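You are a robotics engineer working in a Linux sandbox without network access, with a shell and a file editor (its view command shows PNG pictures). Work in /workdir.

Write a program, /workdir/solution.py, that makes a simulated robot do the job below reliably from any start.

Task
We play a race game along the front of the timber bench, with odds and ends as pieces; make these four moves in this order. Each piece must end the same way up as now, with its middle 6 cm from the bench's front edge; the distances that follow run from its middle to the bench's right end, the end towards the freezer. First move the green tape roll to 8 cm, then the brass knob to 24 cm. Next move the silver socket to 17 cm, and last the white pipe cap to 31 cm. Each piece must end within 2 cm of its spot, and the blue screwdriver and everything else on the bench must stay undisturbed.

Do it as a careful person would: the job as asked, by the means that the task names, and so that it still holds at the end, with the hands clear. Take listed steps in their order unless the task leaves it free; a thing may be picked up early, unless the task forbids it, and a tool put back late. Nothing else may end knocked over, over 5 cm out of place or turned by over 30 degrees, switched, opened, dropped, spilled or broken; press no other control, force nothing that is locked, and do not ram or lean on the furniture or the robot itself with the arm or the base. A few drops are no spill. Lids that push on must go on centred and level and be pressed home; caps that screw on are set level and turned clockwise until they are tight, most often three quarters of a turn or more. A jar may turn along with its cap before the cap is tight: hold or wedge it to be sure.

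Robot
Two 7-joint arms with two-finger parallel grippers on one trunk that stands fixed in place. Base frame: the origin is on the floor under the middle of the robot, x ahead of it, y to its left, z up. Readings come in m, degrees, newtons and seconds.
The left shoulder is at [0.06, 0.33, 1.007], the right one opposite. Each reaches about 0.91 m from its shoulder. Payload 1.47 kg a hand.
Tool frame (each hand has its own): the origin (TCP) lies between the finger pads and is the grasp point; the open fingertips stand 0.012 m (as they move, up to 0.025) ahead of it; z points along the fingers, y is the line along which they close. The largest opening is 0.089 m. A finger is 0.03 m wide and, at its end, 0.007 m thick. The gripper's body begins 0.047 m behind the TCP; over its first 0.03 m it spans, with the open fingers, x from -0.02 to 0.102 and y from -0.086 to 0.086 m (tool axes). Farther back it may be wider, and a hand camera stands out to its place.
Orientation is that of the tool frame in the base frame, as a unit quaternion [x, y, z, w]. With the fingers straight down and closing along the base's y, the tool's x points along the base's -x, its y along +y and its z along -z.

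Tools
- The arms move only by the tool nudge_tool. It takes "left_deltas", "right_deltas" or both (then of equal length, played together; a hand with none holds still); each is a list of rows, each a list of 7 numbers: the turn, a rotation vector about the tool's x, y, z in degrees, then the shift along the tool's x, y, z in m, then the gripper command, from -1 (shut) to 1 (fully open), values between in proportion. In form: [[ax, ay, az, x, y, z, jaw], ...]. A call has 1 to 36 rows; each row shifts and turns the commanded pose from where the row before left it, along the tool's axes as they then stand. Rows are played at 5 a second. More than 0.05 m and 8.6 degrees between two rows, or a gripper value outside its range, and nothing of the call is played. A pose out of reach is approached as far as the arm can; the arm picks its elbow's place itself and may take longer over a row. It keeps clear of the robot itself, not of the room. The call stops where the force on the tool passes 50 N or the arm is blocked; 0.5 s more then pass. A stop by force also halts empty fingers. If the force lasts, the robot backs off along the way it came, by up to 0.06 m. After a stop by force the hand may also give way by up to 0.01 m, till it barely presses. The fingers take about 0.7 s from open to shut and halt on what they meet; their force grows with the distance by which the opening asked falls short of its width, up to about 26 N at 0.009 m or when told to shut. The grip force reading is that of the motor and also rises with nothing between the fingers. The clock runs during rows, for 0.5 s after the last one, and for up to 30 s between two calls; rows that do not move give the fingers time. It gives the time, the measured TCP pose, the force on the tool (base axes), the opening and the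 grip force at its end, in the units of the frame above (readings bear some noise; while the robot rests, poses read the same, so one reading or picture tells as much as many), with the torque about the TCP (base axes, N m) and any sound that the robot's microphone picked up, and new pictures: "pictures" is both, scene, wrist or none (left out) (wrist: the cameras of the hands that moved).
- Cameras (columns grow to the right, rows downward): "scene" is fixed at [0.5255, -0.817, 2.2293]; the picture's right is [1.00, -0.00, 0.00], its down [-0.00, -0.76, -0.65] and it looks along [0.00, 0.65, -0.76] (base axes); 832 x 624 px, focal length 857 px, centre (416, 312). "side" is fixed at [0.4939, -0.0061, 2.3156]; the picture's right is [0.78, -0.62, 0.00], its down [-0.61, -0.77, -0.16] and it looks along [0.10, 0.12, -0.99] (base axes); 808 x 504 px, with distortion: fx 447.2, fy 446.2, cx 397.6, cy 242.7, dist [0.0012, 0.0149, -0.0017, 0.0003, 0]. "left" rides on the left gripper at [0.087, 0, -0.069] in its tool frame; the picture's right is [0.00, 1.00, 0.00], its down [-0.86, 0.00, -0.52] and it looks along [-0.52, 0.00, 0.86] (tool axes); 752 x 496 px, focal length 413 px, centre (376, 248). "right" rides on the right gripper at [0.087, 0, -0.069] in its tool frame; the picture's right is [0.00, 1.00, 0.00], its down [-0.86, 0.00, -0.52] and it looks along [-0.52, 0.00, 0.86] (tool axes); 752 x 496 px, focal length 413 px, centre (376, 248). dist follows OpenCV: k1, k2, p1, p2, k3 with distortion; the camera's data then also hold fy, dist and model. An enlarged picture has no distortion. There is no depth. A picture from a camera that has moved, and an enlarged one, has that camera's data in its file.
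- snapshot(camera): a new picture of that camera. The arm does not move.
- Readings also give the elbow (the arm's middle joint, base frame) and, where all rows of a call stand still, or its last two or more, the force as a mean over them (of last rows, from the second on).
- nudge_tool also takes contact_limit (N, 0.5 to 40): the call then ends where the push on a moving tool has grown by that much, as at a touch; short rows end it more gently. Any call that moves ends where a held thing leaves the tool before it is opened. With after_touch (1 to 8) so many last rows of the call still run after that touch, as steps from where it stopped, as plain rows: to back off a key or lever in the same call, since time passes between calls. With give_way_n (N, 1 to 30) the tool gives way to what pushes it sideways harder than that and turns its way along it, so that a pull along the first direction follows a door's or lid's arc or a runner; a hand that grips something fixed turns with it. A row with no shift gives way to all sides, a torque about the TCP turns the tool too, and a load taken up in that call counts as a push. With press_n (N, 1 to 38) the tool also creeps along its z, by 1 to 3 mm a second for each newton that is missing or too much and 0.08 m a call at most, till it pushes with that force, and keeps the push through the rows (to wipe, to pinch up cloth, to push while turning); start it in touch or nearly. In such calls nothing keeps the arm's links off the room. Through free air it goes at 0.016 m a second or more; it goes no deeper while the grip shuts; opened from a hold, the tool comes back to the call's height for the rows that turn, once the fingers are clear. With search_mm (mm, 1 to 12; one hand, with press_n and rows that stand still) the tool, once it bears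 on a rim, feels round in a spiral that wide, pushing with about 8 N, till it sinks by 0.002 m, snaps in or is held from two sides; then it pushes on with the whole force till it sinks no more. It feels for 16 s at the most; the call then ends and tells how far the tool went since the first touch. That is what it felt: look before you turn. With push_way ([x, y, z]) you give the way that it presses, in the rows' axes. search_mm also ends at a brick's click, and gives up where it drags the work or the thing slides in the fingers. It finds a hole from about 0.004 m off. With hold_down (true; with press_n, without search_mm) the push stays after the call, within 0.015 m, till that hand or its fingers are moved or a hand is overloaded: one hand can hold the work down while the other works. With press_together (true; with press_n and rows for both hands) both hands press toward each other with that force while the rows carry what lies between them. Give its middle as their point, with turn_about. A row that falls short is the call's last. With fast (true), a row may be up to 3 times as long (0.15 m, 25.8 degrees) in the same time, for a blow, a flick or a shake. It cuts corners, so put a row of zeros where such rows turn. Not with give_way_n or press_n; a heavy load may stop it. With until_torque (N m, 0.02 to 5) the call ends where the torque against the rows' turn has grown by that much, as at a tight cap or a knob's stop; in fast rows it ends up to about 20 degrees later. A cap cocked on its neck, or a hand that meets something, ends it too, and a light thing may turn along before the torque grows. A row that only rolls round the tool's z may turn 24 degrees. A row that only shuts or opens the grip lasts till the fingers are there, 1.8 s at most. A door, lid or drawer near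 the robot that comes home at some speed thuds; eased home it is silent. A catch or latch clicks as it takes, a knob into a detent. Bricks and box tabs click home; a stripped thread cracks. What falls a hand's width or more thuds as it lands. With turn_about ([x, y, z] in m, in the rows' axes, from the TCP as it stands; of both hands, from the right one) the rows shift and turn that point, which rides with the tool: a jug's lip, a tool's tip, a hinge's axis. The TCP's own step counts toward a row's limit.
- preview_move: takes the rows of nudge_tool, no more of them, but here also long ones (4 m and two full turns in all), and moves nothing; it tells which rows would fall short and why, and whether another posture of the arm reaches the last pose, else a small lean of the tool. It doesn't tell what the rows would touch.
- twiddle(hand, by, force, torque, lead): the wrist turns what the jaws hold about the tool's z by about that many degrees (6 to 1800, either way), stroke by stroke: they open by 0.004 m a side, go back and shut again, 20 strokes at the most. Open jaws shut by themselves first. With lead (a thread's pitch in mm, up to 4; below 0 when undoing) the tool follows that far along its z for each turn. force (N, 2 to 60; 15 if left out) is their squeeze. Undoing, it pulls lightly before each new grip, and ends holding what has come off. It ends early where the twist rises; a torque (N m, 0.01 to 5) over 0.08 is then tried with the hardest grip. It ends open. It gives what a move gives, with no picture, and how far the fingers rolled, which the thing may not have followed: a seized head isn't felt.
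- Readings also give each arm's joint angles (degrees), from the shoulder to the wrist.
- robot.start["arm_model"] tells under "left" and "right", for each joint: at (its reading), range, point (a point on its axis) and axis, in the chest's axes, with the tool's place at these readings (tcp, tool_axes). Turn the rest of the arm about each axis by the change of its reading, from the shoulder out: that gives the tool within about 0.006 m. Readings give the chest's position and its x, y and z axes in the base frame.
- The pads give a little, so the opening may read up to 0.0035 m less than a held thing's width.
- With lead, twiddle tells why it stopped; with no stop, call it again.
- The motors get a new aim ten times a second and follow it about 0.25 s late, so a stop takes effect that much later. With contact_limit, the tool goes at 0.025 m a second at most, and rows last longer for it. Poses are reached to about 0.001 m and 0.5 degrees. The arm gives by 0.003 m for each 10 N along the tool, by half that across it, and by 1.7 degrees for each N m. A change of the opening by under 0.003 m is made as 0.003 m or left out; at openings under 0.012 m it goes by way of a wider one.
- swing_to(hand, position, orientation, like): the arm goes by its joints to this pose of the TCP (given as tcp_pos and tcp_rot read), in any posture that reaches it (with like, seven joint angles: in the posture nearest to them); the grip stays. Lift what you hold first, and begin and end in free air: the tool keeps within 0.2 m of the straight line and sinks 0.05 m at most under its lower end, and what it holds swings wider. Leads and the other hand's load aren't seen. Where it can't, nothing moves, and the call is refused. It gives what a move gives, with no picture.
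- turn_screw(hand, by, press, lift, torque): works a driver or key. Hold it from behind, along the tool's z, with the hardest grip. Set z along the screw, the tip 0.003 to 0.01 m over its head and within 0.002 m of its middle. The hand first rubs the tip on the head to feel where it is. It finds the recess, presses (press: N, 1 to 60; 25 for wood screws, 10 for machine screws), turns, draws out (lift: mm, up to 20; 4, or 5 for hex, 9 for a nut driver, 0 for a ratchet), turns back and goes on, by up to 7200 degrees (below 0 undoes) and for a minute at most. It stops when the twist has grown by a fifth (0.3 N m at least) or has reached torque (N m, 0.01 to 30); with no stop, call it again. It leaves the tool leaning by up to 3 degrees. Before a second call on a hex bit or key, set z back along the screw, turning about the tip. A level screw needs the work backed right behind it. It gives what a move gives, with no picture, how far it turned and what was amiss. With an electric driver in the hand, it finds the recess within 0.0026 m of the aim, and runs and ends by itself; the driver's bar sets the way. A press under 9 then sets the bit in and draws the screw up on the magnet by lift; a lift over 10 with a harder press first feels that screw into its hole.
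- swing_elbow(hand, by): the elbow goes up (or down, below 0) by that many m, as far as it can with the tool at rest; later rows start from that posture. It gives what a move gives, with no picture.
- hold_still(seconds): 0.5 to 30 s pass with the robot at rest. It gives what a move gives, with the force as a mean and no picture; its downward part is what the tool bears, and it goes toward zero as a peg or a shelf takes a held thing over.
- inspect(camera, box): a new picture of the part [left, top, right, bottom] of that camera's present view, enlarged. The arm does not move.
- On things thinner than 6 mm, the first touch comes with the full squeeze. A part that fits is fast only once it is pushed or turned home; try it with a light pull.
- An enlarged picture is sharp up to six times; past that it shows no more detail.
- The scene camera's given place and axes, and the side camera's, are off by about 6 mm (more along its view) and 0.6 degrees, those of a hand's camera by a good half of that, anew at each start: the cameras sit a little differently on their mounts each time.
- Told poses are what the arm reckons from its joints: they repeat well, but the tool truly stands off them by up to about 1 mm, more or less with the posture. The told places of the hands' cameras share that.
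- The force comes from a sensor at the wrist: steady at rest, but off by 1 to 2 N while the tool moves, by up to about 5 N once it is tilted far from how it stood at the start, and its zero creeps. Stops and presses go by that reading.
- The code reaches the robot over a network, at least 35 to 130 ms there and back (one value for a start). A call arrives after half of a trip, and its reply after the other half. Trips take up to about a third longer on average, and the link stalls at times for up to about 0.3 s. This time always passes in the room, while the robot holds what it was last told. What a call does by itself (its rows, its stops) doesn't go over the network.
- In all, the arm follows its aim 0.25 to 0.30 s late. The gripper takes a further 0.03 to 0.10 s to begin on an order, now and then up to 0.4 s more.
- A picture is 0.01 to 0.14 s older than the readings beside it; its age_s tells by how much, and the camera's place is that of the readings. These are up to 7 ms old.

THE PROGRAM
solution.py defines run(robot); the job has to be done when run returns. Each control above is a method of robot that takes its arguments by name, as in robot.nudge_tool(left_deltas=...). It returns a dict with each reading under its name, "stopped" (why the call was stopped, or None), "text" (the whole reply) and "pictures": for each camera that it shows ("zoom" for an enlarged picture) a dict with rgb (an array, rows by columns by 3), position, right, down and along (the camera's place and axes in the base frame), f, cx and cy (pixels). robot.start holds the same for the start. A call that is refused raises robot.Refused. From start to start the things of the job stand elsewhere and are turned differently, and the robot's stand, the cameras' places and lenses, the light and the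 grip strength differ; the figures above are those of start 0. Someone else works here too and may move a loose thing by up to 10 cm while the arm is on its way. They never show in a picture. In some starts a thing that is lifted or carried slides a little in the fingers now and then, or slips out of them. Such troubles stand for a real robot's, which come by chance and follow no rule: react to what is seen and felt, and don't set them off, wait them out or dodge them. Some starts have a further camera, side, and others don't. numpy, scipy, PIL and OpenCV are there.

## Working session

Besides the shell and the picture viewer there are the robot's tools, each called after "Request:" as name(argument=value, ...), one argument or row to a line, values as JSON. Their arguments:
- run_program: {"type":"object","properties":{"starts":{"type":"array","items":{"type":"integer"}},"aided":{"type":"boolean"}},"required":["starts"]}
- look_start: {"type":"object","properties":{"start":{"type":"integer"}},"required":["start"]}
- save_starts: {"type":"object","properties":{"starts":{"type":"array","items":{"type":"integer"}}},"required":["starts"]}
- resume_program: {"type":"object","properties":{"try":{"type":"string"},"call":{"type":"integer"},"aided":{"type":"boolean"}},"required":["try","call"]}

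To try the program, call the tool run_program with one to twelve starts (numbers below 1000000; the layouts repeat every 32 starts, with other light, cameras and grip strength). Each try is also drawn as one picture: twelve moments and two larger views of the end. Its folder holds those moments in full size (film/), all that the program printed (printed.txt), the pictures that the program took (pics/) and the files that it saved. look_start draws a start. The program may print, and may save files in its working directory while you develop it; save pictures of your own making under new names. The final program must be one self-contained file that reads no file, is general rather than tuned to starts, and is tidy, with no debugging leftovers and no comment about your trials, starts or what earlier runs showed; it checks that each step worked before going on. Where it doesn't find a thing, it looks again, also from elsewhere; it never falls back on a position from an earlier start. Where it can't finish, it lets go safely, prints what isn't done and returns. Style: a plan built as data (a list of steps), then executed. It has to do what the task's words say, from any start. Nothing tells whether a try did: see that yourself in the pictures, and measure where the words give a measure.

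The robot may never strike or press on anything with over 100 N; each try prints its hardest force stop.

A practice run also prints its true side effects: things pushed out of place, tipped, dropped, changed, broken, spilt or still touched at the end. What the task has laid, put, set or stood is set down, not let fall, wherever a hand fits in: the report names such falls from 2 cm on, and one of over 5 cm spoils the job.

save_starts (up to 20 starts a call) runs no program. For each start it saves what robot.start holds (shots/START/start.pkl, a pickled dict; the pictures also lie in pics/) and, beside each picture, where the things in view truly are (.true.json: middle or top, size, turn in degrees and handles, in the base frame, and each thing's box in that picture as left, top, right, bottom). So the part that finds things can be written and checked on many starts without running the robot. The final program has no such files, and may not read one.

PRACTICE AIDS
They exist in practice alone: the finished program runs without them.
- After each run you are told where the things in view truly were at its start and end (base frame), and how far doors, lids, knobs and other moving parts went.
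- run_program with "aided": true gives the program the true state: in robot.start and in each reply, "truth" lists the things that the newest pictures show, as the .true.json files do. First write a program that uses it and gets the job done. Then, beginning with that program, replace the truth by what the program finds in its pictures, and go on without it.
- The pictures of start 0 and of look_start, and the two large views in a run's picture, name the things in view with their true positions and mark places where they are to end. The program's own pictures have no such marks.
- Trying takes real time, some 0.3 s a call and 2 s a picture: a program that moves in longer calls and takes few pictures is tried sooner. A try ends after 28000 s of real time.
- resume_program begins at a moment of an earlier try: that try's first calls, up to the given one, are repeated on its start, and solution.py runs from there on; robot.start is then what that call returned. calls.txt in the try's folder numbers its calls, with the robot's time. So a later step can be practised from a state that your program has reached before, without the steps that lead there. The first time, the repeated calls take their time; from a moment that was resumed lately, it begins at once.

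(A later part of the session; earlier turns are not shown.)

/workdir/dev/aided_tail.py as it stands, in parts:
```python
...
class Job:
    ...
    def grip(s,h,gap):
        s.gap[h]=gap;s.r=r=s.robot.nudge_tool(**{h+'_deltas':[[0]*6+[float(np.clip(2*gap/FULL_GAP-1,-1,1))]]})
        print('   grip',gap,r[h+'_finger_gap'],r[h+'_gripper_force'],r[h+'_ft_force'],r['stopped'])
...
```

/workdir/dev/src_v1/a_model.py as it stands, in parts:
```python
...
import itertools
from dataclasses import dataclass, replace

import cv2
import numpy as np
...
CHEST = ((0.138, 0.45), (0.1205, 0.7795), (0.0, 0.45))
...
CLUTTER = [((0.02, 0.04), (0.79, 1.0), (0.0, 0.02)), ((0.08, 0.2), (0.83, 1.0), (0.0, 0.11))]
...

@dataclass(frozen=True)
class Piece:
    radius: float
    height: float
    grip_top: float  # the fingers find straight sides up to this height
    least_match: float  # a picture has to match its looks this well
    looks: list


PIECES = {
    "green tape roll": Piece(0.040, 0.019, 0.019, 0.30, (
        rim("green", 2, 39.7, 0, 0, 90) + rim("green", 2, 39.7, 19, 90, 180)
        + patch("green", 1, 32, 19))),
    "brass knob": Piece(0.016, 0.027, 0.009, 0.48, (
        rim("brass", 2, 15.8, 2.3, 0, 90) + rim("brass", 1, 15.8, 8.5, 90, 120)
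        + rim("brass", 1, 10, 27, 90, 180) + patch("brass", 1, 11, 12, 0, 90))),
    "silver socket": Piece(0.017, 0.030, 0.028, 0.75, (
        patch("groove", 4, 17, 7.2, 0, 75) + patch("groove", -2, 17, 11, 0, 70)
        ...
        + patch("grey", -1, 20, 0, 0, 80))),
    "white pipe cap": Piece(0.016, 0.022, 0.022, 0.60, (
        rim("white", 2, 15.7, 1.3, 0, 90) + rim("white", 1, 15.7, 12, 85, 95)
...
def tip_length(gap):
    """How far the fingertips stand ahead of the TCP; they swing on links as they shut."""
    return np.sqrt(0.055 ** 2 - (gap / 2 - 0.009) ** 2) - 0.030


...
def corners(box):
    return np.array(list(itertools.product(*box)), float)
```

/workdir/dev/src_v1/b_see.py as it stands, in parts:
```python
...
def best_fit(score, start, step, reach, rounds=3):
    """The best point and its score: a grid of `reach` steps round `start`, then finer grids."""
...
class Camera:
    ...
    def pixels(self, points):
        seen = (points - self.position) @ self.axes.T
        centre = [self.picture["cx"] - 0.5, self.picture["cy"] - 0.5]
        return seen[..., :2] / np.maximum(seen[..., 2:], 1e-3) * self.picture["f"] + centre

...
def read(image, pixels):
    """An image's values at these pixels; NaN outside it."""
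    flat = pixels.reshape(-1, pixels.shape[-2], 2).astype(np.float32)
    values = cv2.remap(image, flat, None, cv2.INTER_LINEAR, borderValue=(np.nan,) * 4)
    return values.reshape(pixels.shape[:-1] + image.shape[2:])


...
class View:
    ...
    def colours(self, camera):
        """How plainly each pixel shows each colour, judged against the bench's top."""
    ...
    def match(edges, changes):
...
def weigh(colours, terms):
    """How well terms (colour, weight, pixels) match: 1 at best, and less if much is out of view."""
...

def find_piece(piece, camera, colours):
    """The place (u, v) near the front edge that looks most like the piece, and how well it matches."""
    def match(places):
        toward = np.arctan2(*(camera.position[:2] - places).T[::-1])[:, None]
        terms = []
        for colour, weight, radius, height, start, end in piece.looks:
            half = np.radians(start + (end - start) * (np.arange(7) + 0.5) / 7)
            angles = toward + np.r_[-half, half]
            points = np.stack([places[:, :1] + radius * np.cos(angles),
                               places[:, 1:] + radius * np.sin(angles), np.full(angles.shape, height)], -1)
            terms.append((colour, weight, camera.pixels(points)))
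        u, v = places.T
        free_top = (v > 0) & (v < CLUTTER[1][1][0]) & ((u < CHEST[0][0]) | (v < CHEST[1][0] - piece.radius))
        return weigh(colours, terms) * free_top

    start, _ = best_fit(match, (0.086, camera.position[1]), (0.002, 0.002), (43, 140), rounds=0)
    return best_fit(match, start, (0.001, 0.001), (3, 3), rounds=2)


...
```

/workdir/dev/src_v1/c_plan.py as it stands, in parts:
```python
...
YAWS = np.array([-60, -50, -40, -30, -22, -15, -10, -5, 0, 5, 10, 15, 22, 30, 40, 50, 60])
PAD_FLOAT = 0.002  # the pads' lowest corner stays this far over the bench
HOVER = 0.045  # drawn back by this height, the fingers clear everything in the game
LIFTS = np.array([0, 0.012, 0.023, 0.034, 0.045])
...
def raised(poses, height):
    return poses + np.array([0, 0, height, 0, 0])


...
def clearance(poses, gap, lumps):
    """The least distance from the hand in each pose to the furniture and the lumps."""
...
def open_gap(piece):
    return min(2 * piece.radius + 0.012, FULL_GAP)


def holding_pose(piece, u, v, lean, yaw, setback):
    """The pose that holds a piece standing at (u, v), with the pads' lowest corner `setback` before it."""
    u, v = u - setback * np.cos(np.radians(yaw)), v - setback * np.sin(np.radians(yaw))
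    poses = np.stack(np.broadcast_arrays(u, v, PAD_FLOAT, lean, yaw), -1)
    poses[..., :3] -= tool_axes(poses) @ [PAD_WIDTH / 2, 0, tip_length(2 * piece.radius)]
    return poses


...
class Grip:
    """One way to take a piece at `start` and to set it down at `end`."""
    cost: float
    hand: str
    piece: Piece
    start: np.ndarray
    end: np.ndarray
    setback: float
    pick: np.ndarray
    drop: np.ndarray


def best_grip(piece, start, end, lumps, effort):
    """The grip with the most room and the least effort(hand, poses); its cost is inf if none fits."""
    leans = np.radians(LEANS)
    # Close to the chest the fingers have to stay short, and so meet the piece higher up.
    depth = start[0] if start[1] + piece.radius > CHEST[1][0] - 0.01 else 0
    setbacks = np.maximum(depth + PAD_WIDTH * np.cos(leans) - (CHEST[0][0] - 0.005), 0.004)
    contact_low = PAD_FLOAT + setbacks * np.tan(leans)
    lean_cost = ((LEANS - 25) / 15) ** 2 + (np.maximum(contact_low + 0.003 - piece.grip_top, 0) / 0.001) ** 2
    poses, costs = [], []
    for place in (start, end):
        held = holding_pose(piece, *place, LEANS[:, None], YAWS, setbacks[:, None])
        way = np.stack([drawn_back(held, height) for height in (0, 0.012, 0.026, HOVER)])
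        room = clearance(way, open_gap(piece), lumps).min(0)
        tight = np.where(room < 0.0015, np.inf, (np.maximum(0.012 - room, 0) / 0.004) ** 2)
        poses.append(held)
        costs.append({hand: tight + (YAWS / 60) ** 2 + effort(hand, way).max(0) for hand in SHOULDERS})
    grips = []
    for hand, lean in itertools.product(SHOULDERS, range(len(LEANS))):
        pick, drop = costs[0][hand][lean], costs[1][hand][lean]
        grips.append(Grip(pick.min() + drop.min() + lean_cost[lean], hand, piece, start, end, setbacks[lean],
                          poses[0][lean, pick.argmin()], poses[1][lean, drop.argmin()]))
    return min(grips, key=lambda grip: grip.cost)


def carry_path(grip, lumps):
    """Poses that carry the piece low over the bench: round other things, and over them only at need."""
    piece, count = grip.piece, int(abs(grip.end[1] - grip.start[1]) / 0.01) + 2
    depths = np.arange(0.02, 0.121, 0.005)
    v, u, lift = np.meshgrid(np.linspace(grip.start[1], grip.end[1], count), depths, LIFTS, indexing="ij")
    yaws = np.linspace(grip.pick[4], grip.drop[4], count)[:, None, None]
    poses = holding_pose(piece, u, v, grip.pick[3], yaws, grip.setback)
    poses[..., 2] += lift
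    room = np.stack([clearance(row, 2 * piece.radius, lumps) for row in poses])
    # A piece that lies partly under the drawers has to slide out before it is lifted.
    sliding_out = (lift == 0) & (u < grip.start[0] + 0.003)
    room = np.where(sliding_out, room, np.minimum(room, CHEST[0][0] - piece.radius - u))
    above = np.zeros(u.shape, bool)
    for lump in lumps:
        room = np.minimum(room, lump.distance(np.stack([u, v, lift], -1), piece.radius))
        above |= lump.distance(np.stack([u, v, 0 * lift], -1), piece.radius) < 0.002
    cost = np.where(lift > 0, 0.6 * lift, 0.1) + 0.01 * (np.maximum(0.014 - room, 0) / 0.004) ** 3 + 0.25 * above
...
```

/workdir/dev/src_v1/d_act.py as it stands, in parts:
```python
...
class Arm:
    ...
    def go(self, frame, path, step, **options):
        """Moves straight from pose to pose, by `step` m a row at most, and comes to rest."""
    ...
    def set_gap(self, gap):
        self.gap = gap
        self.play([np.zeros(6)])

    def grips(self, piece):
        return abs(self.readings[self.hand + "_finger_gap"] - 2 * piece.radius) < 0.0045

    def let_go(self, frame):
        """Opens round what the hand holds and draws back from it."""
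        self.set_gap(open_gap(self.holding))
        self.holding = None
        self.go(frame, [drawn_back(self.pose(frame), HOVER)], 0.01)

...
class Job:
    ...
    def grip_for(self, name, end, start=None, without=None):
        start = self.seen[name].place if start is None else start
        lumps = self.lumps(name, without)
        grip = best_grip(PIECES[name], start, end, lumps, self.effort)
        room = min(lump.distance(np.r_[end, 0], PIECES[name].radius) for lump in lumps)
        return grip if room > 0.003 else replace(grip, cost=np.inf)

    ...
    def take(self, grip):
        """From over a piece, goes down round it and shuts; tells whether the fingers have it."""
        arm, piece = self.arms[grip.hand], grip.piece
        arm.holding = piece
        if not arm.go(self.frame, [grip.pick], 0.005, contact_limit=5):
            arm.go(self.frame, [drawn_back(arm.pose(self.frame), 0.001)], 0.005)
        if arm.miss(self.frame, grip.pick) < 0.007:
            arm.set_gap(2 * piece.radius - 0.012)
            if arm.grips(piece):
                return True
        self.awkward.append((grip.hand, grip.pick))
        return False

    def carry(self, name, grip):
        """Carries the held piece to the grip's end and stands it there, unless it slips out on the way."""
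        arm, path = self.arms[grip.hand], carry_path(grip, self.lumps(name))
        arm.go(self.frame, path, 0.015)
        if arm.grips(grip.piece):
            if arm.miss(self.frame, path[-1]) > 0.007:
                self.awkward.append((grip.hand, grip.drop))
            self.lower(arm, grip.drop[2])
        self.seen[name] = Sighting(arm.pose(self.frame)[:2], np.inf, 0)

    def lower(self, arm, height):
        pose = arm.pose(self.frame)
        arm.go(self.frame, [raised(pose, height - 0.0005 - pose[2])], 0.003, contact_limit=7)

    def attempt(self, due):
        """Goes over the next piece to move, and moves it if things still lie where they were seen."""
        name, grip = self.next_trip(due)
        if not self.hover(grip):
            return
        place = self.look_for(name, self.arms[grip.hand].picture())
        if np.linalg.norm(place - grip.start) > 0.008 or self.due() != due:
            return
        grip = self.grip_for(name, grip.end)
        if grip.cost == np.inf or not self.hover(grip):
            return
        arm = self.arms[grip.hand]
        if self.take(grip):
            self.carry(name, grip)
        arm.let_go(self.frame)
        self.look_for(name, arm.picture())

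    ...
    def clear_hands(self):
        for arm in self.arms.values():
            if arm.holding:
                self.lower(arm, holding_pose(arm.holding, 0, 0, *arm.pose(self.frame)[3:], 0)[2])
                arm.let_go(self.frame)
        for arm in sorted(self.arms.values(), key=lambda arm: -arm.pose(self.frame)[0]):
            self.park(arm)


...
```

View /workdir/viz/k.png

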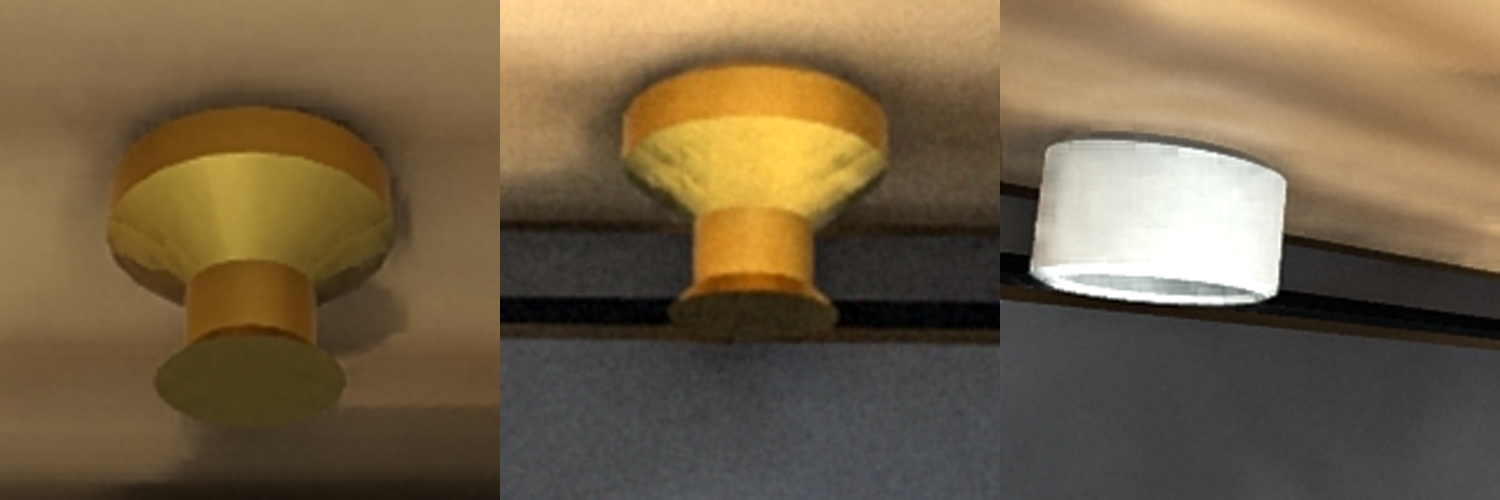

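```bash
cd /workdir && python - <<'E'
import glob,re,numpy as np
n=0
for f in sorted(glob.glob('runs/*/dev.txt')):
    n+=1;last='';trip='';prev=''
    for l in open(f):
        if 'TRIP' in l: trip=' '.join(l.split()[1:3])
        elif 'TRUTH' in l:
            m=re.findall(r'\[([^\]]*)\]',l)
            if len(m)<2: continue
            a,b=[np.array(x.split(),float) for x in m[:2]];nm=' '.join(l.split()[1:3])
            if np.linalg.norm(a-b)>0.02 and not ('carry' in last and nm==trip):
                print(f.split('/')[1],'| target',trip,'| moved',nm,a[:2],b[:2],'|',' '.join(last.split()[:11])[:110])
        elif re.match(r'\d+ \d+s',l): last=l
print(n)
E
```

```text
011_start26 | target silver socket | moved silver socket [0.017 0.501] [0.07  0.496] | 108 177s l nudge move/attempt/hover/bring/travel 4 [-0.0106 0.4515 0.0836 44.8 60.3
013_start114 | target brass knob | moved brass knob [0.067 0.354] [0.045 0.42 ] | 26 54s r nudge move/attempt/hover/bring/travel 6 [ 0.0452 0.3528 0.076 24.9
013_start115 | target green tape | moved green tape [0.042 0.266] [0.072 0.308] | 14 30s r nudge move/attempt/hover/bring/travel 6 [ 0.0213 0.2656 0.0679 24.8
013_start124 | target white pipe | moved brass knob [0.062 0.24 ] [0.1   0.193] | 48 94s r nudge move/view_of/bring/travel 8 [ 0.0015 0.3371 0.1497 25.
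013_start125 | target brass knob | moved brass knob [0.022 0.418] [0.044 0.371] | 26 51s r nudge move/attempt/hover/bring/travel 7 [-0.0005 0.4181 0.0757 24.8 -0.1
013_start125 | target brass knob | moved brass knob [0.046 0.367] [0.058 0.342] | 28 54s r nudge move/attempt/hover/bring/travel 5 [ 0.0221 0.3709 0.0751 25.1
014_start200 | target brass knob | moved brass knob [0.034 0.421] [0.061 0.355] | 26 56s r nudge move/settle/attempt/hover/bring/travel 7 [ 0.0123 0.4197 0.0749 25.2
014_start202 | target green tape | moved green tape [0.066 0.251] [0.059 0.28 ] | 14 31s r nudge move/settle/attempt/hover/bring/travel 6 [ 0.0423 0.2481 0.0676 29.9
014_start203 | target silver socket | moved silver socket [0.102 0.423] [0.063 0.466] | 38 81s r nudge move/settle/attempt/hover/bring/travel 8 [ 0.0636 0.4153 0.0748 34.9
014_start207 | target  | moved silver socket [0.112 0.419] [0.23  0.202] | 2 6s r nudge survey/view_of/bring/travel 9 [-0.0602 0.2004 0.15 14.9 0.2
014_start207 | target  | moved silver socket [0.23  0.202] [0.112 0.419] | 2 6s r nudge survey/view_of/bring/travel 9 [-0.0602 0.2004 0.15 14.9 0.2
014_start207 | target  | moved silver socket [0.112 0.419] [0.23  0.202] | 2 6s r nudge survey/view_of/bring/travel 9 [-0.0602 0.2004 0.15 14.9 0.2
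014_start207 | target  | moved silver socket [0.223 0.2  ] [0.102 0.415] | 4 9s r nudge survey/view_of/bring/travel 6 [ 0.0001 0.1602 0.1499 20.
014_start207 | target  | moved silver socket [0.102 0.415] [0.223 0.2  ] | 4 9s r nudge survey/view_of/bring/travel 6 [ 0.0001 0.1602 0.1499 20.
014_start207 | target  | moved silver socket [0.223 0.2  ] [0.102 0.415] | 4 9s r nudge survey/view_of/bring/travel 6 [ 0.0001 0.1602 0.1499 20.
014_start207 | target  | moved silver socket [0.102 0.415] [0.223 0.2  ] | 4 9s r nudge survey/view_of/bring/travel 6 [ 0.0001 0.1602 0.1499 20.
014_start207 | target  | moved silver socket [0.223 0.2  ] [0.102 0.415] | 6 12s r nudge survey/view_of/bring/park/travel 14 [ -0.3315 -0.0194 0.1795 9.8
014_start207 | target  | moved silver socket [0.102 0.415] [0.223 0.2  ] | 7 16s l nudge survey/view_of/bring/travel 16 [ 0.0013 0.4104 0.1487 24.8
014_start207 | target  | moved silver socket [0.223 0.2  ] [0.102 0.415] | 7 16s l nudge survey/view_of/bring/travel 16 [ 0.0013 0.4104 0.1487 24.8
014_start207 | target  | moved silver socket [0.102 0.415] [0.223 0.2  ] | 7 16s l nudge survey/view_of/bring/travel 16 [ 0.0013 0.4104 0.1487 24.8
014_start207 | target  | moved silver socket [0.223 0.2  ] [0.102 0.415] | 9 19s l nudge survey/view_of/bring/travel 10 [ 0.001 0.6298 0.1502 20.1
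014_start207 | target green tape | moved silver socket [0.103 0.416] [0.223 0.201] | 12 29s r nudge move/view_of/bring/travel 14 [ 0.0012 0.1542 0.1496 20.
014_start207 | target green tape | moved silver socket [0.223 0.201] [0.103 0.416] | 12 29s r nudge move/view_of/bring/travel 14 [ 0.0012 0.1542 0.1496 20.
014_start207 | target green tape | moved silver socket [0.103 0.416] [0.223 0.201] | 12 29s r nudge move/view_of/bring/travel 14 [ 0.0012 0.1542 0.1496 20.
014_start207 | target green tape | moved silver socket [0.223 0.201] [0.103 0.416] | 14 32s r nudge move/settle/attempt/hover/bring/travel 6 [ 0.0257 0.2299 0.0672 24.8
014_start207 | target green tape | moved silver socket [0.103 0.416] [0.223 0.201] | 14 32s r nudge move/settle/attempt/hover/bring/travel 6 [ 0.0257 0.2299 0.0672 24.8
014_start207 | target green tape | moved silver socket [0.223 0.201] [0.103 0.416] | 14 32s r nudge move/settle/attempt/hover/bring/travel 6 [ 0.0257 0.2299 0.0672 24.8
014_start207 | target green tape | moved silver socket [0.103 0.416] [0.223 0.201] | 14 32s r nudge move/settle/attempt/hover/bring/travel 6 [ 0.0257 0.2299 0.0672 24.8
014_start207 | target green tape | moved silver socket [0.223 0.201] [0.103 0.416] | 16 35s r nudge move/settle/attempt/hover/bring/travel 2 [ 0.0262 0.2296 0.0677 25.3
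014_start207 | target green tape | moved silver socket [0.103 0.416] [0.223 0.201] | 16 35s r nudge move/settle/attempt/hover/bring/travel 2 [ 0.0262 0.2296 0.0677 25.3
014_start207 | target green tape | moved silver socket [0.223 0.201] [0.103 0.416] | 17 38s r nudge move/settle/attempt/take 11 [ 0.0472 0.23 0.022 25.
014_start207 | target green tape | moved silver socket [0.103 0.416] [0.223 0.201] | 17 38s r nudge move/settle/attempt/take 11 [ 0.0472 0.23 0.022 25.
014_start207 | target green tape | moved silver socket [0.223 0.201] [0.103 0.416] | 18 39s r nudge move/settle/attempt/take/set_gap 1 [ 0.0472 0.2299 0.023 25.
014_start207 | target green tape | moved silver socket [0.103 0.416] [0.223 0.201] | 18 39s r nudge move/settle/attempt/take/set_gap 1 [ 0.0472 0.2299 0.023 25.
014_start207 | target green tape | moved silver socket [0.223 0.201] [0.103 0.416] | 19 43s r nudge move/settle/attempt/carry 17 [ 0.0629 0.0787 0.0335 25.1
014_start207 | target green tape | moved silver socket [0.103 0.416] [0.223 0.201] | 19 43s r nudge move/settle/attempt/carry 17 [ 0.0629 0.0787 0.0335 25.1
014_start207 | target green tape | moved silver socket [0.223 0.201] [0.103 0.416] | 20 45s r nudge move/settle/attempt/carry/lower 5 [ 0.0638 0.0786 0.0257 25.2
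014_start207 | target green tape | moved silver socket [0.103 0.416] [0.223 0.201] | 20 45s r nudge move/settle/attempt/carry/lower 5 [ 0.0638 0.0786 0.0257 25.2
014_start207 | target green tape | moved silver socket [0.223 0.201] [0.103 0.416] | 21 46s r nudge move/settle/attempt/let_go/set_gap 1 [ 0.0636 0.0788 0.0228 24.9
014_start207 | target green tape | moved silver socket [0.103 0.416] [0.223 0.201] | 21 46s r nudge move/settle/attempt/let_go/set_gap 1 [ 0.0636 0.0788 0.0228 24.9
014_start207 | target green tape | moved silver socket [0.223 0.201] [0.103 0.416] | 22 48s r nudge move/settle/attempt/let_go 6 [ 0.0429 0.0825 0.0676 24.9
014_start207 | target green tape | moved silver socket [0.103 0.416] [0.223 0.201] | 22 48s r nudge move/settle/attempt/let_go 6 [ 0.0429 0.0825 0.0676 24.9
014_start207 | target green tape | moved silver socket [0.223 0.201] [0.103 0.416] | 22 48s r nudge move/settle/attempt/let_go 6 [ 0.0429 0.0825 0.0676 24.9
014_start207 | target green tape | moved silver socket [0.103 0.416] [0.223 0.201] | 22 48s r nudge move/settle/attempt/let_go 6 [ 0.0429 0.0825 0.0676 24.9
014_start207 | target brass knob | moved silver socket [0.223 0.201] [0.103 0.416] | 24 52s r nudge move/view_of/bring/travel 9 [ 0.0013 0.2802 0.1502 24.9
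014_start207 | target brass knob | moved silver socket [0.103 0.416] [0.223 0.201] | 24 52s r nudge move/view_of/bring/travel 9 [ 0.0013 0.2802 0.1502 24.9
014_start207 | target brass knob | moved silver socket [0.223 0.201] [0.103 0.416] | 24 52s r nudge move/view_of/bring/travel 9 [ 0.0013 0.2802 0.1502 24.9
014_start207 | target brass knob | moved silver socket [0.103 0.416] [0.223 0.201] | 24 52s r nudge move/view_of/bring/travel 9 [ 0.0013 0.2802 0.1502 24.9
014_start207 | target brass knob | moved silver socket [0.223 0.201] [0.103 0.416] | 26 55s r nudge move/settle/attempt/hover/bring/travel 7 [ 0.0595 0.3318 0.0769 35.2
014_start207 | target brass knob | moved silver socket [0.103 0.416] [0.223 0.201] | 26 55s r nudge move/settle/attempt/hover/bring/travel 7 [ 0.0595 0.3318 0.0769 35.2
014_start207 | target brass knob | moved silver socket [0.223 0.201] [0.103 0.416] | 26 55s r nudge move/settle/attempt/hover/bring/travel 7 [ 0.0595 0.3318 0.0769 35.2
014_start207 | target brass knob | moved silver socket [0.103 0.416] [0.223 0.201] | 26 55s r nudge move/settle/attempt/hover/bring/travel 7 [ 0.0595 0.3318 0.0769 35.2
014_start207 | target brass knob | moved silver socket [0.223 0.201] [0.103 0.416] | 28 58s r nudge move/settle/attempt/hover/bring/travel 2 [ 0.0599 0.3322 0.0757 35.
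014_start207 | target brass knob | moved silver socket [0.103 0.416] [0.223 0.201] | 28 58s r nudge move/settle/attempt/hover/bring/travel 2 [ 0.0599 0.3322 0.0757 35.
014_start207 | target brass knob | moved silver socket [0.223 0.201] [0.103 0.416] | 29 60s r nudge move/settle/attempt/take 12 [ 0.0903 0.3403 0.0305 35.
014_start207 | target brass knob | moved silver socket [0.103 0.416] [0.223 0.201] | 29 60s r nudge move/settle/attempt/take 12 [ 0.0903 0.3403 0.0305 35.
014_start207 | target brass knob | moved silver socket [0.223 0.201] [0.103 0.416] | 30 62s r nudge move/settle/attempt/take/set_gap 1 [ 0.0903 0.3404 0.0305 35.
014_start207 | target brass knob | moved silver socket [0.103 0.416] [0.223 0.201] | 30 62s r nudge move/settle/attempt/take/set_gap 1 [ 0.0903 0.3404 0.0305 35.
014_start207 | target brass knob | moved silver socket [0.223 0.201] [0.103 0.416] | 31 66s r nudge move/settle/attempt/carry 13 [ 0.0541 0.2401 0.0432 34.9
014_start207 | target brass knob | moved silver socket [0.103 0.416] [0.223 0.201] | 31 66s r nudge move/settle/attempt/carry 13 [ 0.0541 0.2401 0.0432 34.9
014_start207 | target brass knob | moved silver socket [0.223 0.201] [0.103 0.416] | 32 67s r nudge move/settle/attempt/carry/lower 6 [ 0.0545 0.2398 0.0305 35.
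014_start207 | target brass knob | moved silver socket [0.103 0.416] [0.223 0.201] | 32 67s r nudge move/settle/attempt/carry/lower 6 [ 0.0545 0.2398 0.0305 35.
014_start207 | target brass knob | moved silver socket [0.223 0.201] [0.103 0.416] | 33 69s r nudge move/settle/attempt/let_go/set_gap 1 [ 0.0541 0.2398 0.0297 34.9
014_start207 | target brass knob | moved silver socket [0.103 0.416] [0.223 0.201] | 33 69s r nudge move/settle/attempt/let_go/set_gap 1 [ 0.0541 0.2398 0.0297 34.9
014_start207 | target brass knob | moved silver socket [0.223 0.201] [0.103 0.416] | 34 71s r nudge move/settle/attempt/let_go 7 [ 0.0227 0.2397 0.0749 35.
014_start207 | target brass knob | moved silver socket [0.103 0.416] [0.223 0.201] | 34 71s r nudge move/settle/attempt/let_go 7 [ 0.0227 0.2397 0.0749 35.
014_start207 | target brass knob | moved silver socket [0.223 0.201] [0.103 0.416] | 34 71s r nudge move/settle/attempt/let_go 7 [ 0.0227 0.2397 0.0749 35.
014_start207 | target brass knob | moved silver socket [0.103 0.416] [0.223 0.201] | 34 71s r nudge move/settle/attempt/let_go 7 [ 0.0227 0.2397 0.0749 35.
014_start207 | target silver socket | moved silver socket [0.223 0.201] [0.103 0.416] | 36 74s r nudge move/view_of/bring/travel 6 [ 0.0014 0.2832 0.1497 24.7
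014_start207 | target silver socket | moved silver socket [0.103 0.416] [0.223 0.201] | 36 74s r nudge move/view_of/bring/travel 6 [ 0.0014 0.2832 0.1497 24.7
014_start207 | target silver socket | moved silver socket [0.223 0.201] [0.103 0.416] | 36 74s r nudge move/view_of/bring/travel 6 [ 0.0014 0.2832 0.1497 24.7
014_start207 | target silver socket | moved silver socket [0.103 0.416] [0.223 0.201] | 36 74s r nudge move/view_of/bring/travel 6 [ 0.0014 0.2832 0.1497 24.7
014_start207 | target silver socket | moved silver socket [0.223 0.201] [0.103 0.416] | 38 77s r nudge move/settle/attempt/hover/bring/travel 7 [ 0.0467 0.4012 0.0751 45.
014_start207 | target silver socket | moved silver socket [0.103 0.416] [0.223 0.201] | 38 77s r nudge move/settle/attempt/hover/bring/travel 7 [ 0.0467 0.4012 0.0751 45.
014_start207 | target silver socket | moved silver socket [0.223 0.201] [0.103 0.416] | 38 77s r nudge move/settle/attempt/hover/bring/travel 7 [ 0.0467 0.4012 0.0751 45.
014_start207 | target silver socket | moved silver socket [0.103 0.416] [0.223 0.201] | 38 77s r nudge move/settle/attempt/hover/bring/travel 7 [ 0.0467 0.4012 0.0751 45.
014_start207 | target silver socket | moved silver socket [0.223 0.201] [0.103 0.416] | 40 80s r nudge move/settle/attempt/hover/bring/travel 2 [ 0.0493 0.4011 0.0748 45.3
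014_start207 | target silver socket | moved silver socket [0.103 0.416] [0.223 0.201] | 40 80s r nudge move/settle/attempt/hover/bring/travel 2 [ 0.0493 0.4011 0.0748 45.3
014_start207 | target silver socket | moved silver socket [0.223 0.201] [0.103 0.416] | 41 83s r nudge move/settle/attempt/take 14 [ 0.092 0.4148 0.0297 45.
014_start207 | target silver socket | moved silver socket [0.103 0.416] [0.223 0.201] | 41 83s r nudge move/settle/attempt/take 14 [ 0.092 0.4148 0.0297 45.
014_start207 | target silver socket | moved silver socket [0.223 0.201] [0.103 0.417] | 42 84s r nudge move/settle/attempt/take/set_gap 1 [ 0.092 0.4147 0.0299 45.
014_start207 | target silver socket | moved silver socket [0.103 0.417] [0.223 0.201] | 42 84s r nudge move/settle/attempt/take/set_gap 1 [ 0.092 0.4147 0.0299 45.
014_start207 | target silver socket | moved silver socket [0.223 0.201] [0.062 0.17 ] | 45 95s r nudge move/settle/attempt/let_go/set_gap 1 [ 0.0513 0.1701 0.0298 45.
014_start207 | target silver socket | moved silver socket [0.062 0.17 ] [0.223 0.201] | 45 95s r nudge move/settle/attempt/let_go/set_gap 1 [ 0.0513 0.1701 0.0298 45.
014_start207 | target silver socket | moved silver socket [0.223 0.201] [0.062 0.17 ] | 46 97s r nudge move/settle/attempt/let_go 8 [ 0.0061 0.1696 0.0748 44.9
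014_start207 | target silver socket | moved silver socket [0.062 0.17 ] [0.223 0.201] | 46 97s r nudge move/settle/attempt/let_go 8 [ 0.0061 0.1696 0.0748 44.9
014_start207 | target silver socket | moved silver socket [0.223 0.201] [0.062 0.17 ] | 46 97s r nudge move/settle/attempt/let_go 8 [ 0.0061 0.1696 0.0748 44.9
014_start207 | target silver socket | moved silver socket [0.062 0.17 ] [0.223 0.201] | 46 97s r nudge move/settle/attempt/let_go 8 [ 0.0061 0.1696 0.0748 44.9
014_start207 | target white pipe | moved silver socket [0.223 0.201] [0.062 0.17 ] | 48 102s r nudge move/view_of/bring/park/travel 15 [ -0.3314 -0.0164 0.1804 10.3
014_start207 | target white pipe | moved silver socket [0.062 0.17 ] [0.223 0.201] | 49 106s l nudge move/view_of/bring/travel 16 [ 0.0035 0.4183 0.1507 25.
014_start207 | target white pipe | moved silver socket [0.223 0.201] [0.062 0.17 ] | 49 106s l nudge move/view_of/bring/travel 16 [ 0.0035 0.4183 0.1507 25.
014_start207 | target white pipe | moved silver socket [0.062 0.17 ] [0.223 0.201] | 49 106s l nudge move/view_of/bring/travel 16 [ 0.0035 0.4183 0.1507 25.
014_start207 | target white pipe | moved silver socket [0.223 0.201] [0.062 0.17 ] | 51 110s l nudge move/settle/attempt/hover/bring/travel 7 [ 0.0639 0.5009 0.0752 35.1
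014_start207 | target white pipe | moved white pipe [0.103 0.502] [0.082 0.55 ] | 51 110s l nudge move/settle/attempt/hover/bring/travel 7 [ 0.0639 0.5009 0.0752 35.1
014_start207 | target white pipe | moved silver socket [0.062 0.17 ] [0.223 0.201] | 51 110s l nudge move/settle/attempt/hover/bring/travel 7 [ 0.0639 0.5009 0.0752 35.1
014_start207 | target white pipe | moved silver socket [0.223 0.201] [0.062 0.17 ] | 53 113s l nudge move/settle/attempt/hover/bring/travel 6 [ 0.0489 0.5492 0.0761 30.1
014_start207 | target white pipe | moved silver socket [0.062 0.17 ] [0.223 0.201] | 58 126s l nudge move/settle/attempt/carry 26 [ 0.0573 0.3095 0.0422 30.2
014_start207 | target white pipe | moved silver socket [0.223 0.201] [0.062 0.17 ] | 59 128s l nudge move/settle/attempt/carry/lower 5 [ 0.0572 0.3099 0.0301 30.2
014_start207 | target white pipe | moved silver socket [0.062 0.17 ] [0.223 0.201] | 59 128s l nudge move/settle/attempt/carry/lower 5 [ 0.0572 0.3099 0.0301 30.2
014_start207 | target white pipe | moved silver socket [0.223 0.201] [0.062 0.17 ] | 60 129s l nudge move/settle/attempt/let_go/set_gap 1 [ 0.0572 0.3099 0.0301 30.2
014_start207 | target white pipe | moved silver socket [0.062 0.17 ] [0.223 0.201] | 60 129s l nudge move/settle/attempt/let_go/set_gap 1 [ 0.0572 0.3099 0.0301 30.2
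014_start207 | target white pipe | moved silver socket [0.223 0.201] [0.062 0.17 ] | 61 131s l nudge move/settle/attempt/let_go 7 [ 0.0319 0.3169 0.0759 30.2
014_start207 | target white pipe | moved silver socket [0.062 0.17 ] [0.223 0.201] | 61 131s l nudge move/settle/attempt/let_go 7 [ 0.0319 0.3169 0.0759 30.2
014_start207 | target white pipe | moved silver socket [0.223 0.201] [0.062 0.17 ] | 61 131s l nudge move/settle/attempt/let_go 7 [ 0.0319 0.3169 0.0759 30.2
014_start207 | target white pipe | moved silver socket [0.062 0.17 ] [0.223 0.201] | 61 131s l nudge move/settle/attempt/let_go 7 [ 0.0319 0.3169 0.0759 30.2
014_start207 | target white pipe | moved silver socket [0.223 0.201] [0.062 0.17 ] | 63 136s l nudge check/search/view_of/bring/park/travel 19 [-0.3293 0.7014 0.1788 10.2 39.9
014_start207 | target white pipe | moved silver socket [0.062 0.17 ] [0.223 0.201] | 64 141s r nudge check/search/view_of/bring/travel 15 [ 0.0113 0.1947 0.1489 24.8
014_start207 | target white pipe | moved silver socket [0.223 0.201] [0.062 0.17 ] | 64 141s r nudge check/search/view_of/bring/travel 15 [ 0.0113 0.1947 0.1489 24.8
014_start207 | target white pipe | moved silver socket [0.062 0.17 ] [0.223 0.201] | 64 141s r nudge check/search/view_of/bring/travel 15 [ 0.0113 0.1947 0.1489 24.8
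014_start207 | target white pipe | moved silver socket [0.223 0.201] [0.062 0.17 ] | 66 145s r nudge clear_hands/park/travel 15 [ -0.3298 -0.0191 0.18 10.2
014_start210 | target brass knob | moved brass knob [0.074 0.35 ] [0.103 0.299] | 26 57s r nudge move/settle/attempt/hover/bring/travel 6 [ 0.0529 0.3501 0.0746 25.
014_start210 | target brass knob | moved brass knob [0.103 0.299] [0.117 0.273] | 26 57s r nudge move/settle/attempt/hover/bring/travel 6 [ 0.0529 0.3501 0.0746 25.
016_start210 | target brass knob | moved brass knob [0.067 0.353] [0.038 0.404] | 26 57s r nudge move/settle/attempt/hover/bring/travel 6 [ 0.0455 0.3531 0.0753 25.1
016_start211 | target silver socket | moved silver socket [0.105 0.459] [0.054 0.474] | 38 80s r nudge move/settle/attempt/hover/bring/travel 9 [ 0.0597 0.4467 0.075 39.6
016_start213 | target green tape | moved green tape [0.044 0.165] [0.045 0.222] | 16 43s r nudge move/settle/attempt/hover/bring/travel 5 [ 0.027 0.1644 0.0672 25.1
016_start213 | target green tape | moved green tape [0.045 0.224] [0.046 0.245] | 18 46s r nudge move/settle/attempt/hover/bring/travel 5 [ 0.0263 0.2222 0.0676 24.8
016_start216 | target green tape | moved green tape [0.051 0.265] [0.051 0.205] | 14 32s r nudge move/settle/attempt/hover/bring/travel 7 [ 0.0312 0.2673 0.0664 25.
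016_start219 | target brass knob | moved brass knob [0.019 0.298] [0.047 0.349] | 26 53s r nudge move/settle/attempt/hover/bring/travel 5 [-0.0017 0.2991 0.076 24.8 0.1
016_start219 | target brass knob | moved brass knob [0.049 0.353] [0.063 0.378] | 28 56s r nudge move/settle/attempt/hover/bring/travel 5 [ 0.0214 0.3514 0.0753 30.3
016_start231 | target brass knob | moved brass knob [0.016 0.432] [0.04  0.377] | 26 60s l nudge move/settle/attempt/hover/bring/travel 7 [-0.0079 0.4336 0.0756 24.8 0.2
017_start10 | target green tape | moved brass knob [0.096 0.156] [0.045 0.177] | 25 53s r nudge move/settle/attempt/hover/bring/travel 5 [ 0.0241 0.1021 0.0678 29.9
018_start9 | target green tape | moved green tape [0.088 0.289] [0.089 0.35 ] | 16 44s r nudge move/settle/attempt/hover/bring/travel 8 [ 0.0717 0.2897 0.0662 25.
022_start1022 | target green tape | moved silver socket [0.035 0.3  ] [0.064 0.249] | 14 32s r nudge move/settle/attempt/hover/bring/travel 8 [ 0.0776 0.3098 0.0691 34.9
63
```

```bash
cd /workdir && python - <<'E'
def sub(f,pairs):
    s=open(f).read()
    for a,b in pairs:
        assert s.count(a)==1,(f,a,s.count(a))
        s=s.replace(a,b)
    open(f,'w').write(s)
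sub('src/a_model.py',[
('''@dataclass(frozen=True)
class Piece:
    radius: float
    height: float
    grip_top: float  # the fingers find straight sides up to this height
''','''@dataclass(frozen=True)
class Hold:
    """A part of a piece that the pads can take: they have to stay above `low` and reach below `high`."""
    width: float
    low: float
    high: float


@dataclass(frozen=True)
class Piece:
    radius: float
    height: float
    holds: list
'''),
('Piece(0.040, 0.019, 0.019, 0.30,','Piece(0.040, 0.019, [Hold(0.080, 0.002, 0.019)], 0.30,'),
('Piece(0.016, 0.027, 0.009, 0.48,','Piece(0.016, 0.027, [Hold(0.032, 0.002, 0.007), Hold(0.020, 0.015, 0.027)], 0.48,'),
('Piece(0.017, 0.030, 0.028, 0.75,','Piece(0.017, 0.030, [Hold(0.034, 0.002, 0.028)], 0.75,'),
('Piece(0.016, 0.022, 0.022, 0.60,','Piece(0.016, 0.022, [Hold(0.032, 0.002, 0.022)], 0.60,'),
])
sub('src/b_see.py',[
('''def find_piece(piece, camera, colours):
    """The place (u, v) near the front edge that looks most like the piece, and how well it matches."""
    def match(places):
        toward = np.arctan2(*(camera.position[:2] - places).T[::-1])[:, None]
        terms = []
        for colour, weight, radius, height, start, end in piece.looks:
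            half = np.radians(start + (end - start) * (np.arange(7) + 0.5) / 7)
            angles = toward + np.r_[-half, half]
            points = np.stack([places[:, :1] + radius * np.cos(angles),
                               places[:, 1:] + radius * np.sin(angles), np.full(angles.shape, height)], -1)
            terms.append((colour, weight, camera.pixels(points)))
        u, v = places.T
        free_top = (v > 0) & (v < CLUTTER[1][1][0]) & ((u < CHEST[0][0]) | (v < CHEST[1][0] - piece.radius))
        return weigh(colours, terms) * free_top

    start, _ = best_fit(match, (0.086, camera.position[1]), (0.002, 0.002), (43, 140), rounds=0)
    return best_fit(match, start, (0.001, 0.001), (3, 3), rounds=2)
''','''def match_piece(piece, camera, colours, places):
    """How well each of these places (u, v) looks like the piece standing there."""
    toward = np.arctan2(*(camera.position[:2] - places).T[::-1])[:, None]
    terms = []
    for colour, weight, radius, height, start, end in piece.looks:
        half = np.radians(start + (end - start) * (np.arange(7) + 0.5) / 7)
        angles = toward + np.r_[-half, half]
        points = np.stack([places[:, :1] + radius * np.cos(angles),
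                           places[:, 1:] + radius * np.sin(angles), np.full(angles.shape, height)], -1)
        terms.append((colour, weight, camera.pixels(points)))
    u, v = places.T
    free_top = (v > 0) & (v < CLUTTER[1][1][0]) & ((u < CHEST[0][0]) | (v < CHEST[1][0] - piece.radius))
    return weigh(colours, terms) * free_top


def find_piece(piece, camera, colours):
    """The place (u, v) near the front edge that looks most like the piece, and how well it matches."""
    match = partial(match_piece, piece, camera, colours)
    start, _ = best_fit(match, (0.086, camera.position[1]), (0.002, 0.002), (43, 140), rounds=0)
    return best_fit(match, start, (0.001, 0.001), (3, 3), rounds=2)


def has_left(piece, camera, colours, place):
    """Whether a piece's place is in full view and shows nothing like it."""
    box = [(along - 0.015, along + 0.015) for along in place] + [(0, piece.height)]
    in_view = np.isfinite(read(colours["grey"], camera.pixels(corners(box)))).all()
    _, match = best_fit(partial(match_piece, piece, camera, colours), place, (0.002, 0.002), (3, 3), rounds=0)
    return in_view and match < 0.5 * piece.least_match
'''),
])
sub('src/a_model.py',[('from dataclasses import dataclass, replace\n','from dataclasses import dataclass, replace\nfrom functools import partial\n')])
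sub('src/c_plan.py',[
('''PAD_FLOAT = 0.002  # the pads' lowest corner stays this far over the bench
''',''),
('''def holding_pose(piece, u, v, lean, yaw, setback):''','''def holding_pose(hold, u, v, lean, yaw, setback):'''),
('np.broadcast_arrays(u, v, PAD_FLOAT, lean, yaw)','np.broadcast_arrays(u, v, hold.low, lean, yaw)'),
('tip_length(2 * piece.radius)]','tip_length(hold.width)]'),
('''    piece: Piece
    start: np.ndarray''','''    piece: Piece
    hold: Hold
    start: np.ndarray'''),
('def best_grip(piece, start, end, lumps, effort):','def best_grip(piece, hold, start, end, lumps, effort):'),
('contact_low = PAD_FLOAT + setbacks','contact_low = hold.low + setbacks'),
('contact_low + 0.003 - piece.grip_top','contact_low + 0.003 - hold.high'),
('held = holding_pose(piece, *place','held = holding_pose(hold, *place'),
('''        grips.append(Grip(pick.min() + drop.min() + lean_cost[lean], hand, piece, start, end, setbacks[lean],
                          poses[0][lean, pick.argmin()], poses[1][lean, drop.argmin()]))''',
'''        grips.append(Grip(pick.min() + drop.min() + lean_cost[lean], hand, piece, hold, start, end,
                          setbacks[lean], poses[0][lean, pick.argmin()], poses[1][lean, drop.argmin()]))'''),
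('poses = holding_pose(piece, u, v, grip.pick[3]','poses = holding_pose(grip.hold, u, v, grip.pick[3]'),
('clearance(row, 2 * piece.radius, lumps)','clearance(row, grip.hold.width, lumps)'),
])
sub('src/d_act.py',[
('''    def grips(self, piece):
        return abs(self.readings[self.hand + "_finger_gap"] - 2 * piece.radius) < 0.0045
''','''    def grips(self):
        return abs(self.readings[self.hand + "_finger_gap"] - self.holding.hold.width) < 0.0045
'''),
('self.set_gap(open_gap(self.holding))','self.set_gap(open_gap(self.holding.piece))'),
('''        grip = best_grip(PIECES[name], start, end, lumps, self.effort)
''','''        grip = min((best_grip(PIECES[name], hold, start, end, lumps, self.effort) for hold in PIECES[name].holds),
                   key=lambda grip: grip.cost)
'''),
('''        arm, piece = self.arms[grip.hand], grip.piece
        arm.holding = piece
''','''        arm = self.arms[grip.hand]
        arm.holding = grip
'''),
('arm.set_gap(2 * piece.radius - 0.012)\n            if arm.grips(piece):','arm.set_gap(grip.hold.width - 0.012)\n            if arm.grips():'),
('if arm.grips(grip.piece):','if arm.grips():'),
('self.lower(arm, grip.drop[2])','self.lower(arm)'),
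('''    def lower(self, arm, height):
        pose = arm.pose(self.frame)
        arm.go(self.frame, [raised(pose, height - 0.0005 - pose[2])], 0.003, contact_limit=7)

''',''),
('self.lower(arm)\n        self.seen','arm.set_down(self.frame)\n        self.seen'),
('''    def let_go(self, frame):''','''    def set_down(self, frame):
        pose = self.pose(frame)
        self.go(frame, [raised(pose, self.holding.drop[2] - 0.0005 - pose[2])], 0.003, contact_limit=7)

    def let_go(self, frame):'''),
('self.lower(arm, holding_pose(arm.holding, 0, 0, *arm.pose(self.frame)[3:], 0)[2])','arm.set_down(self.frame)'),
])
E
sed -n '/^class Job/,/def carry/p' src/d_act.py | grep -n "def " 
```

```text
8:    def __init__(self, robot):
18:    def effort(self, hand, poses):
25:    def rest_pose(self, arm, lean=10, outward=40):
31:    def park(self, arm):
35:    def bring(self, hand, pose, gap):
47:    def view_of(self, v, stand_off=0.06, favourite=None):
52:    def take_in(self, view):
70:    def search(self, names, near=0.4):
81:    def look_for(self, name, view):
88:    def lumps(self, *without):
94:    def grip_for(self, name, end, start=None, without=None):
102:    def free_places(self, name, near):
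108:    def due(self):
118:    def next_trip(self, name):
139:    def hover(self, grip):
142:    def take(self, grip):
155:    def carry(self, name, grip):
```

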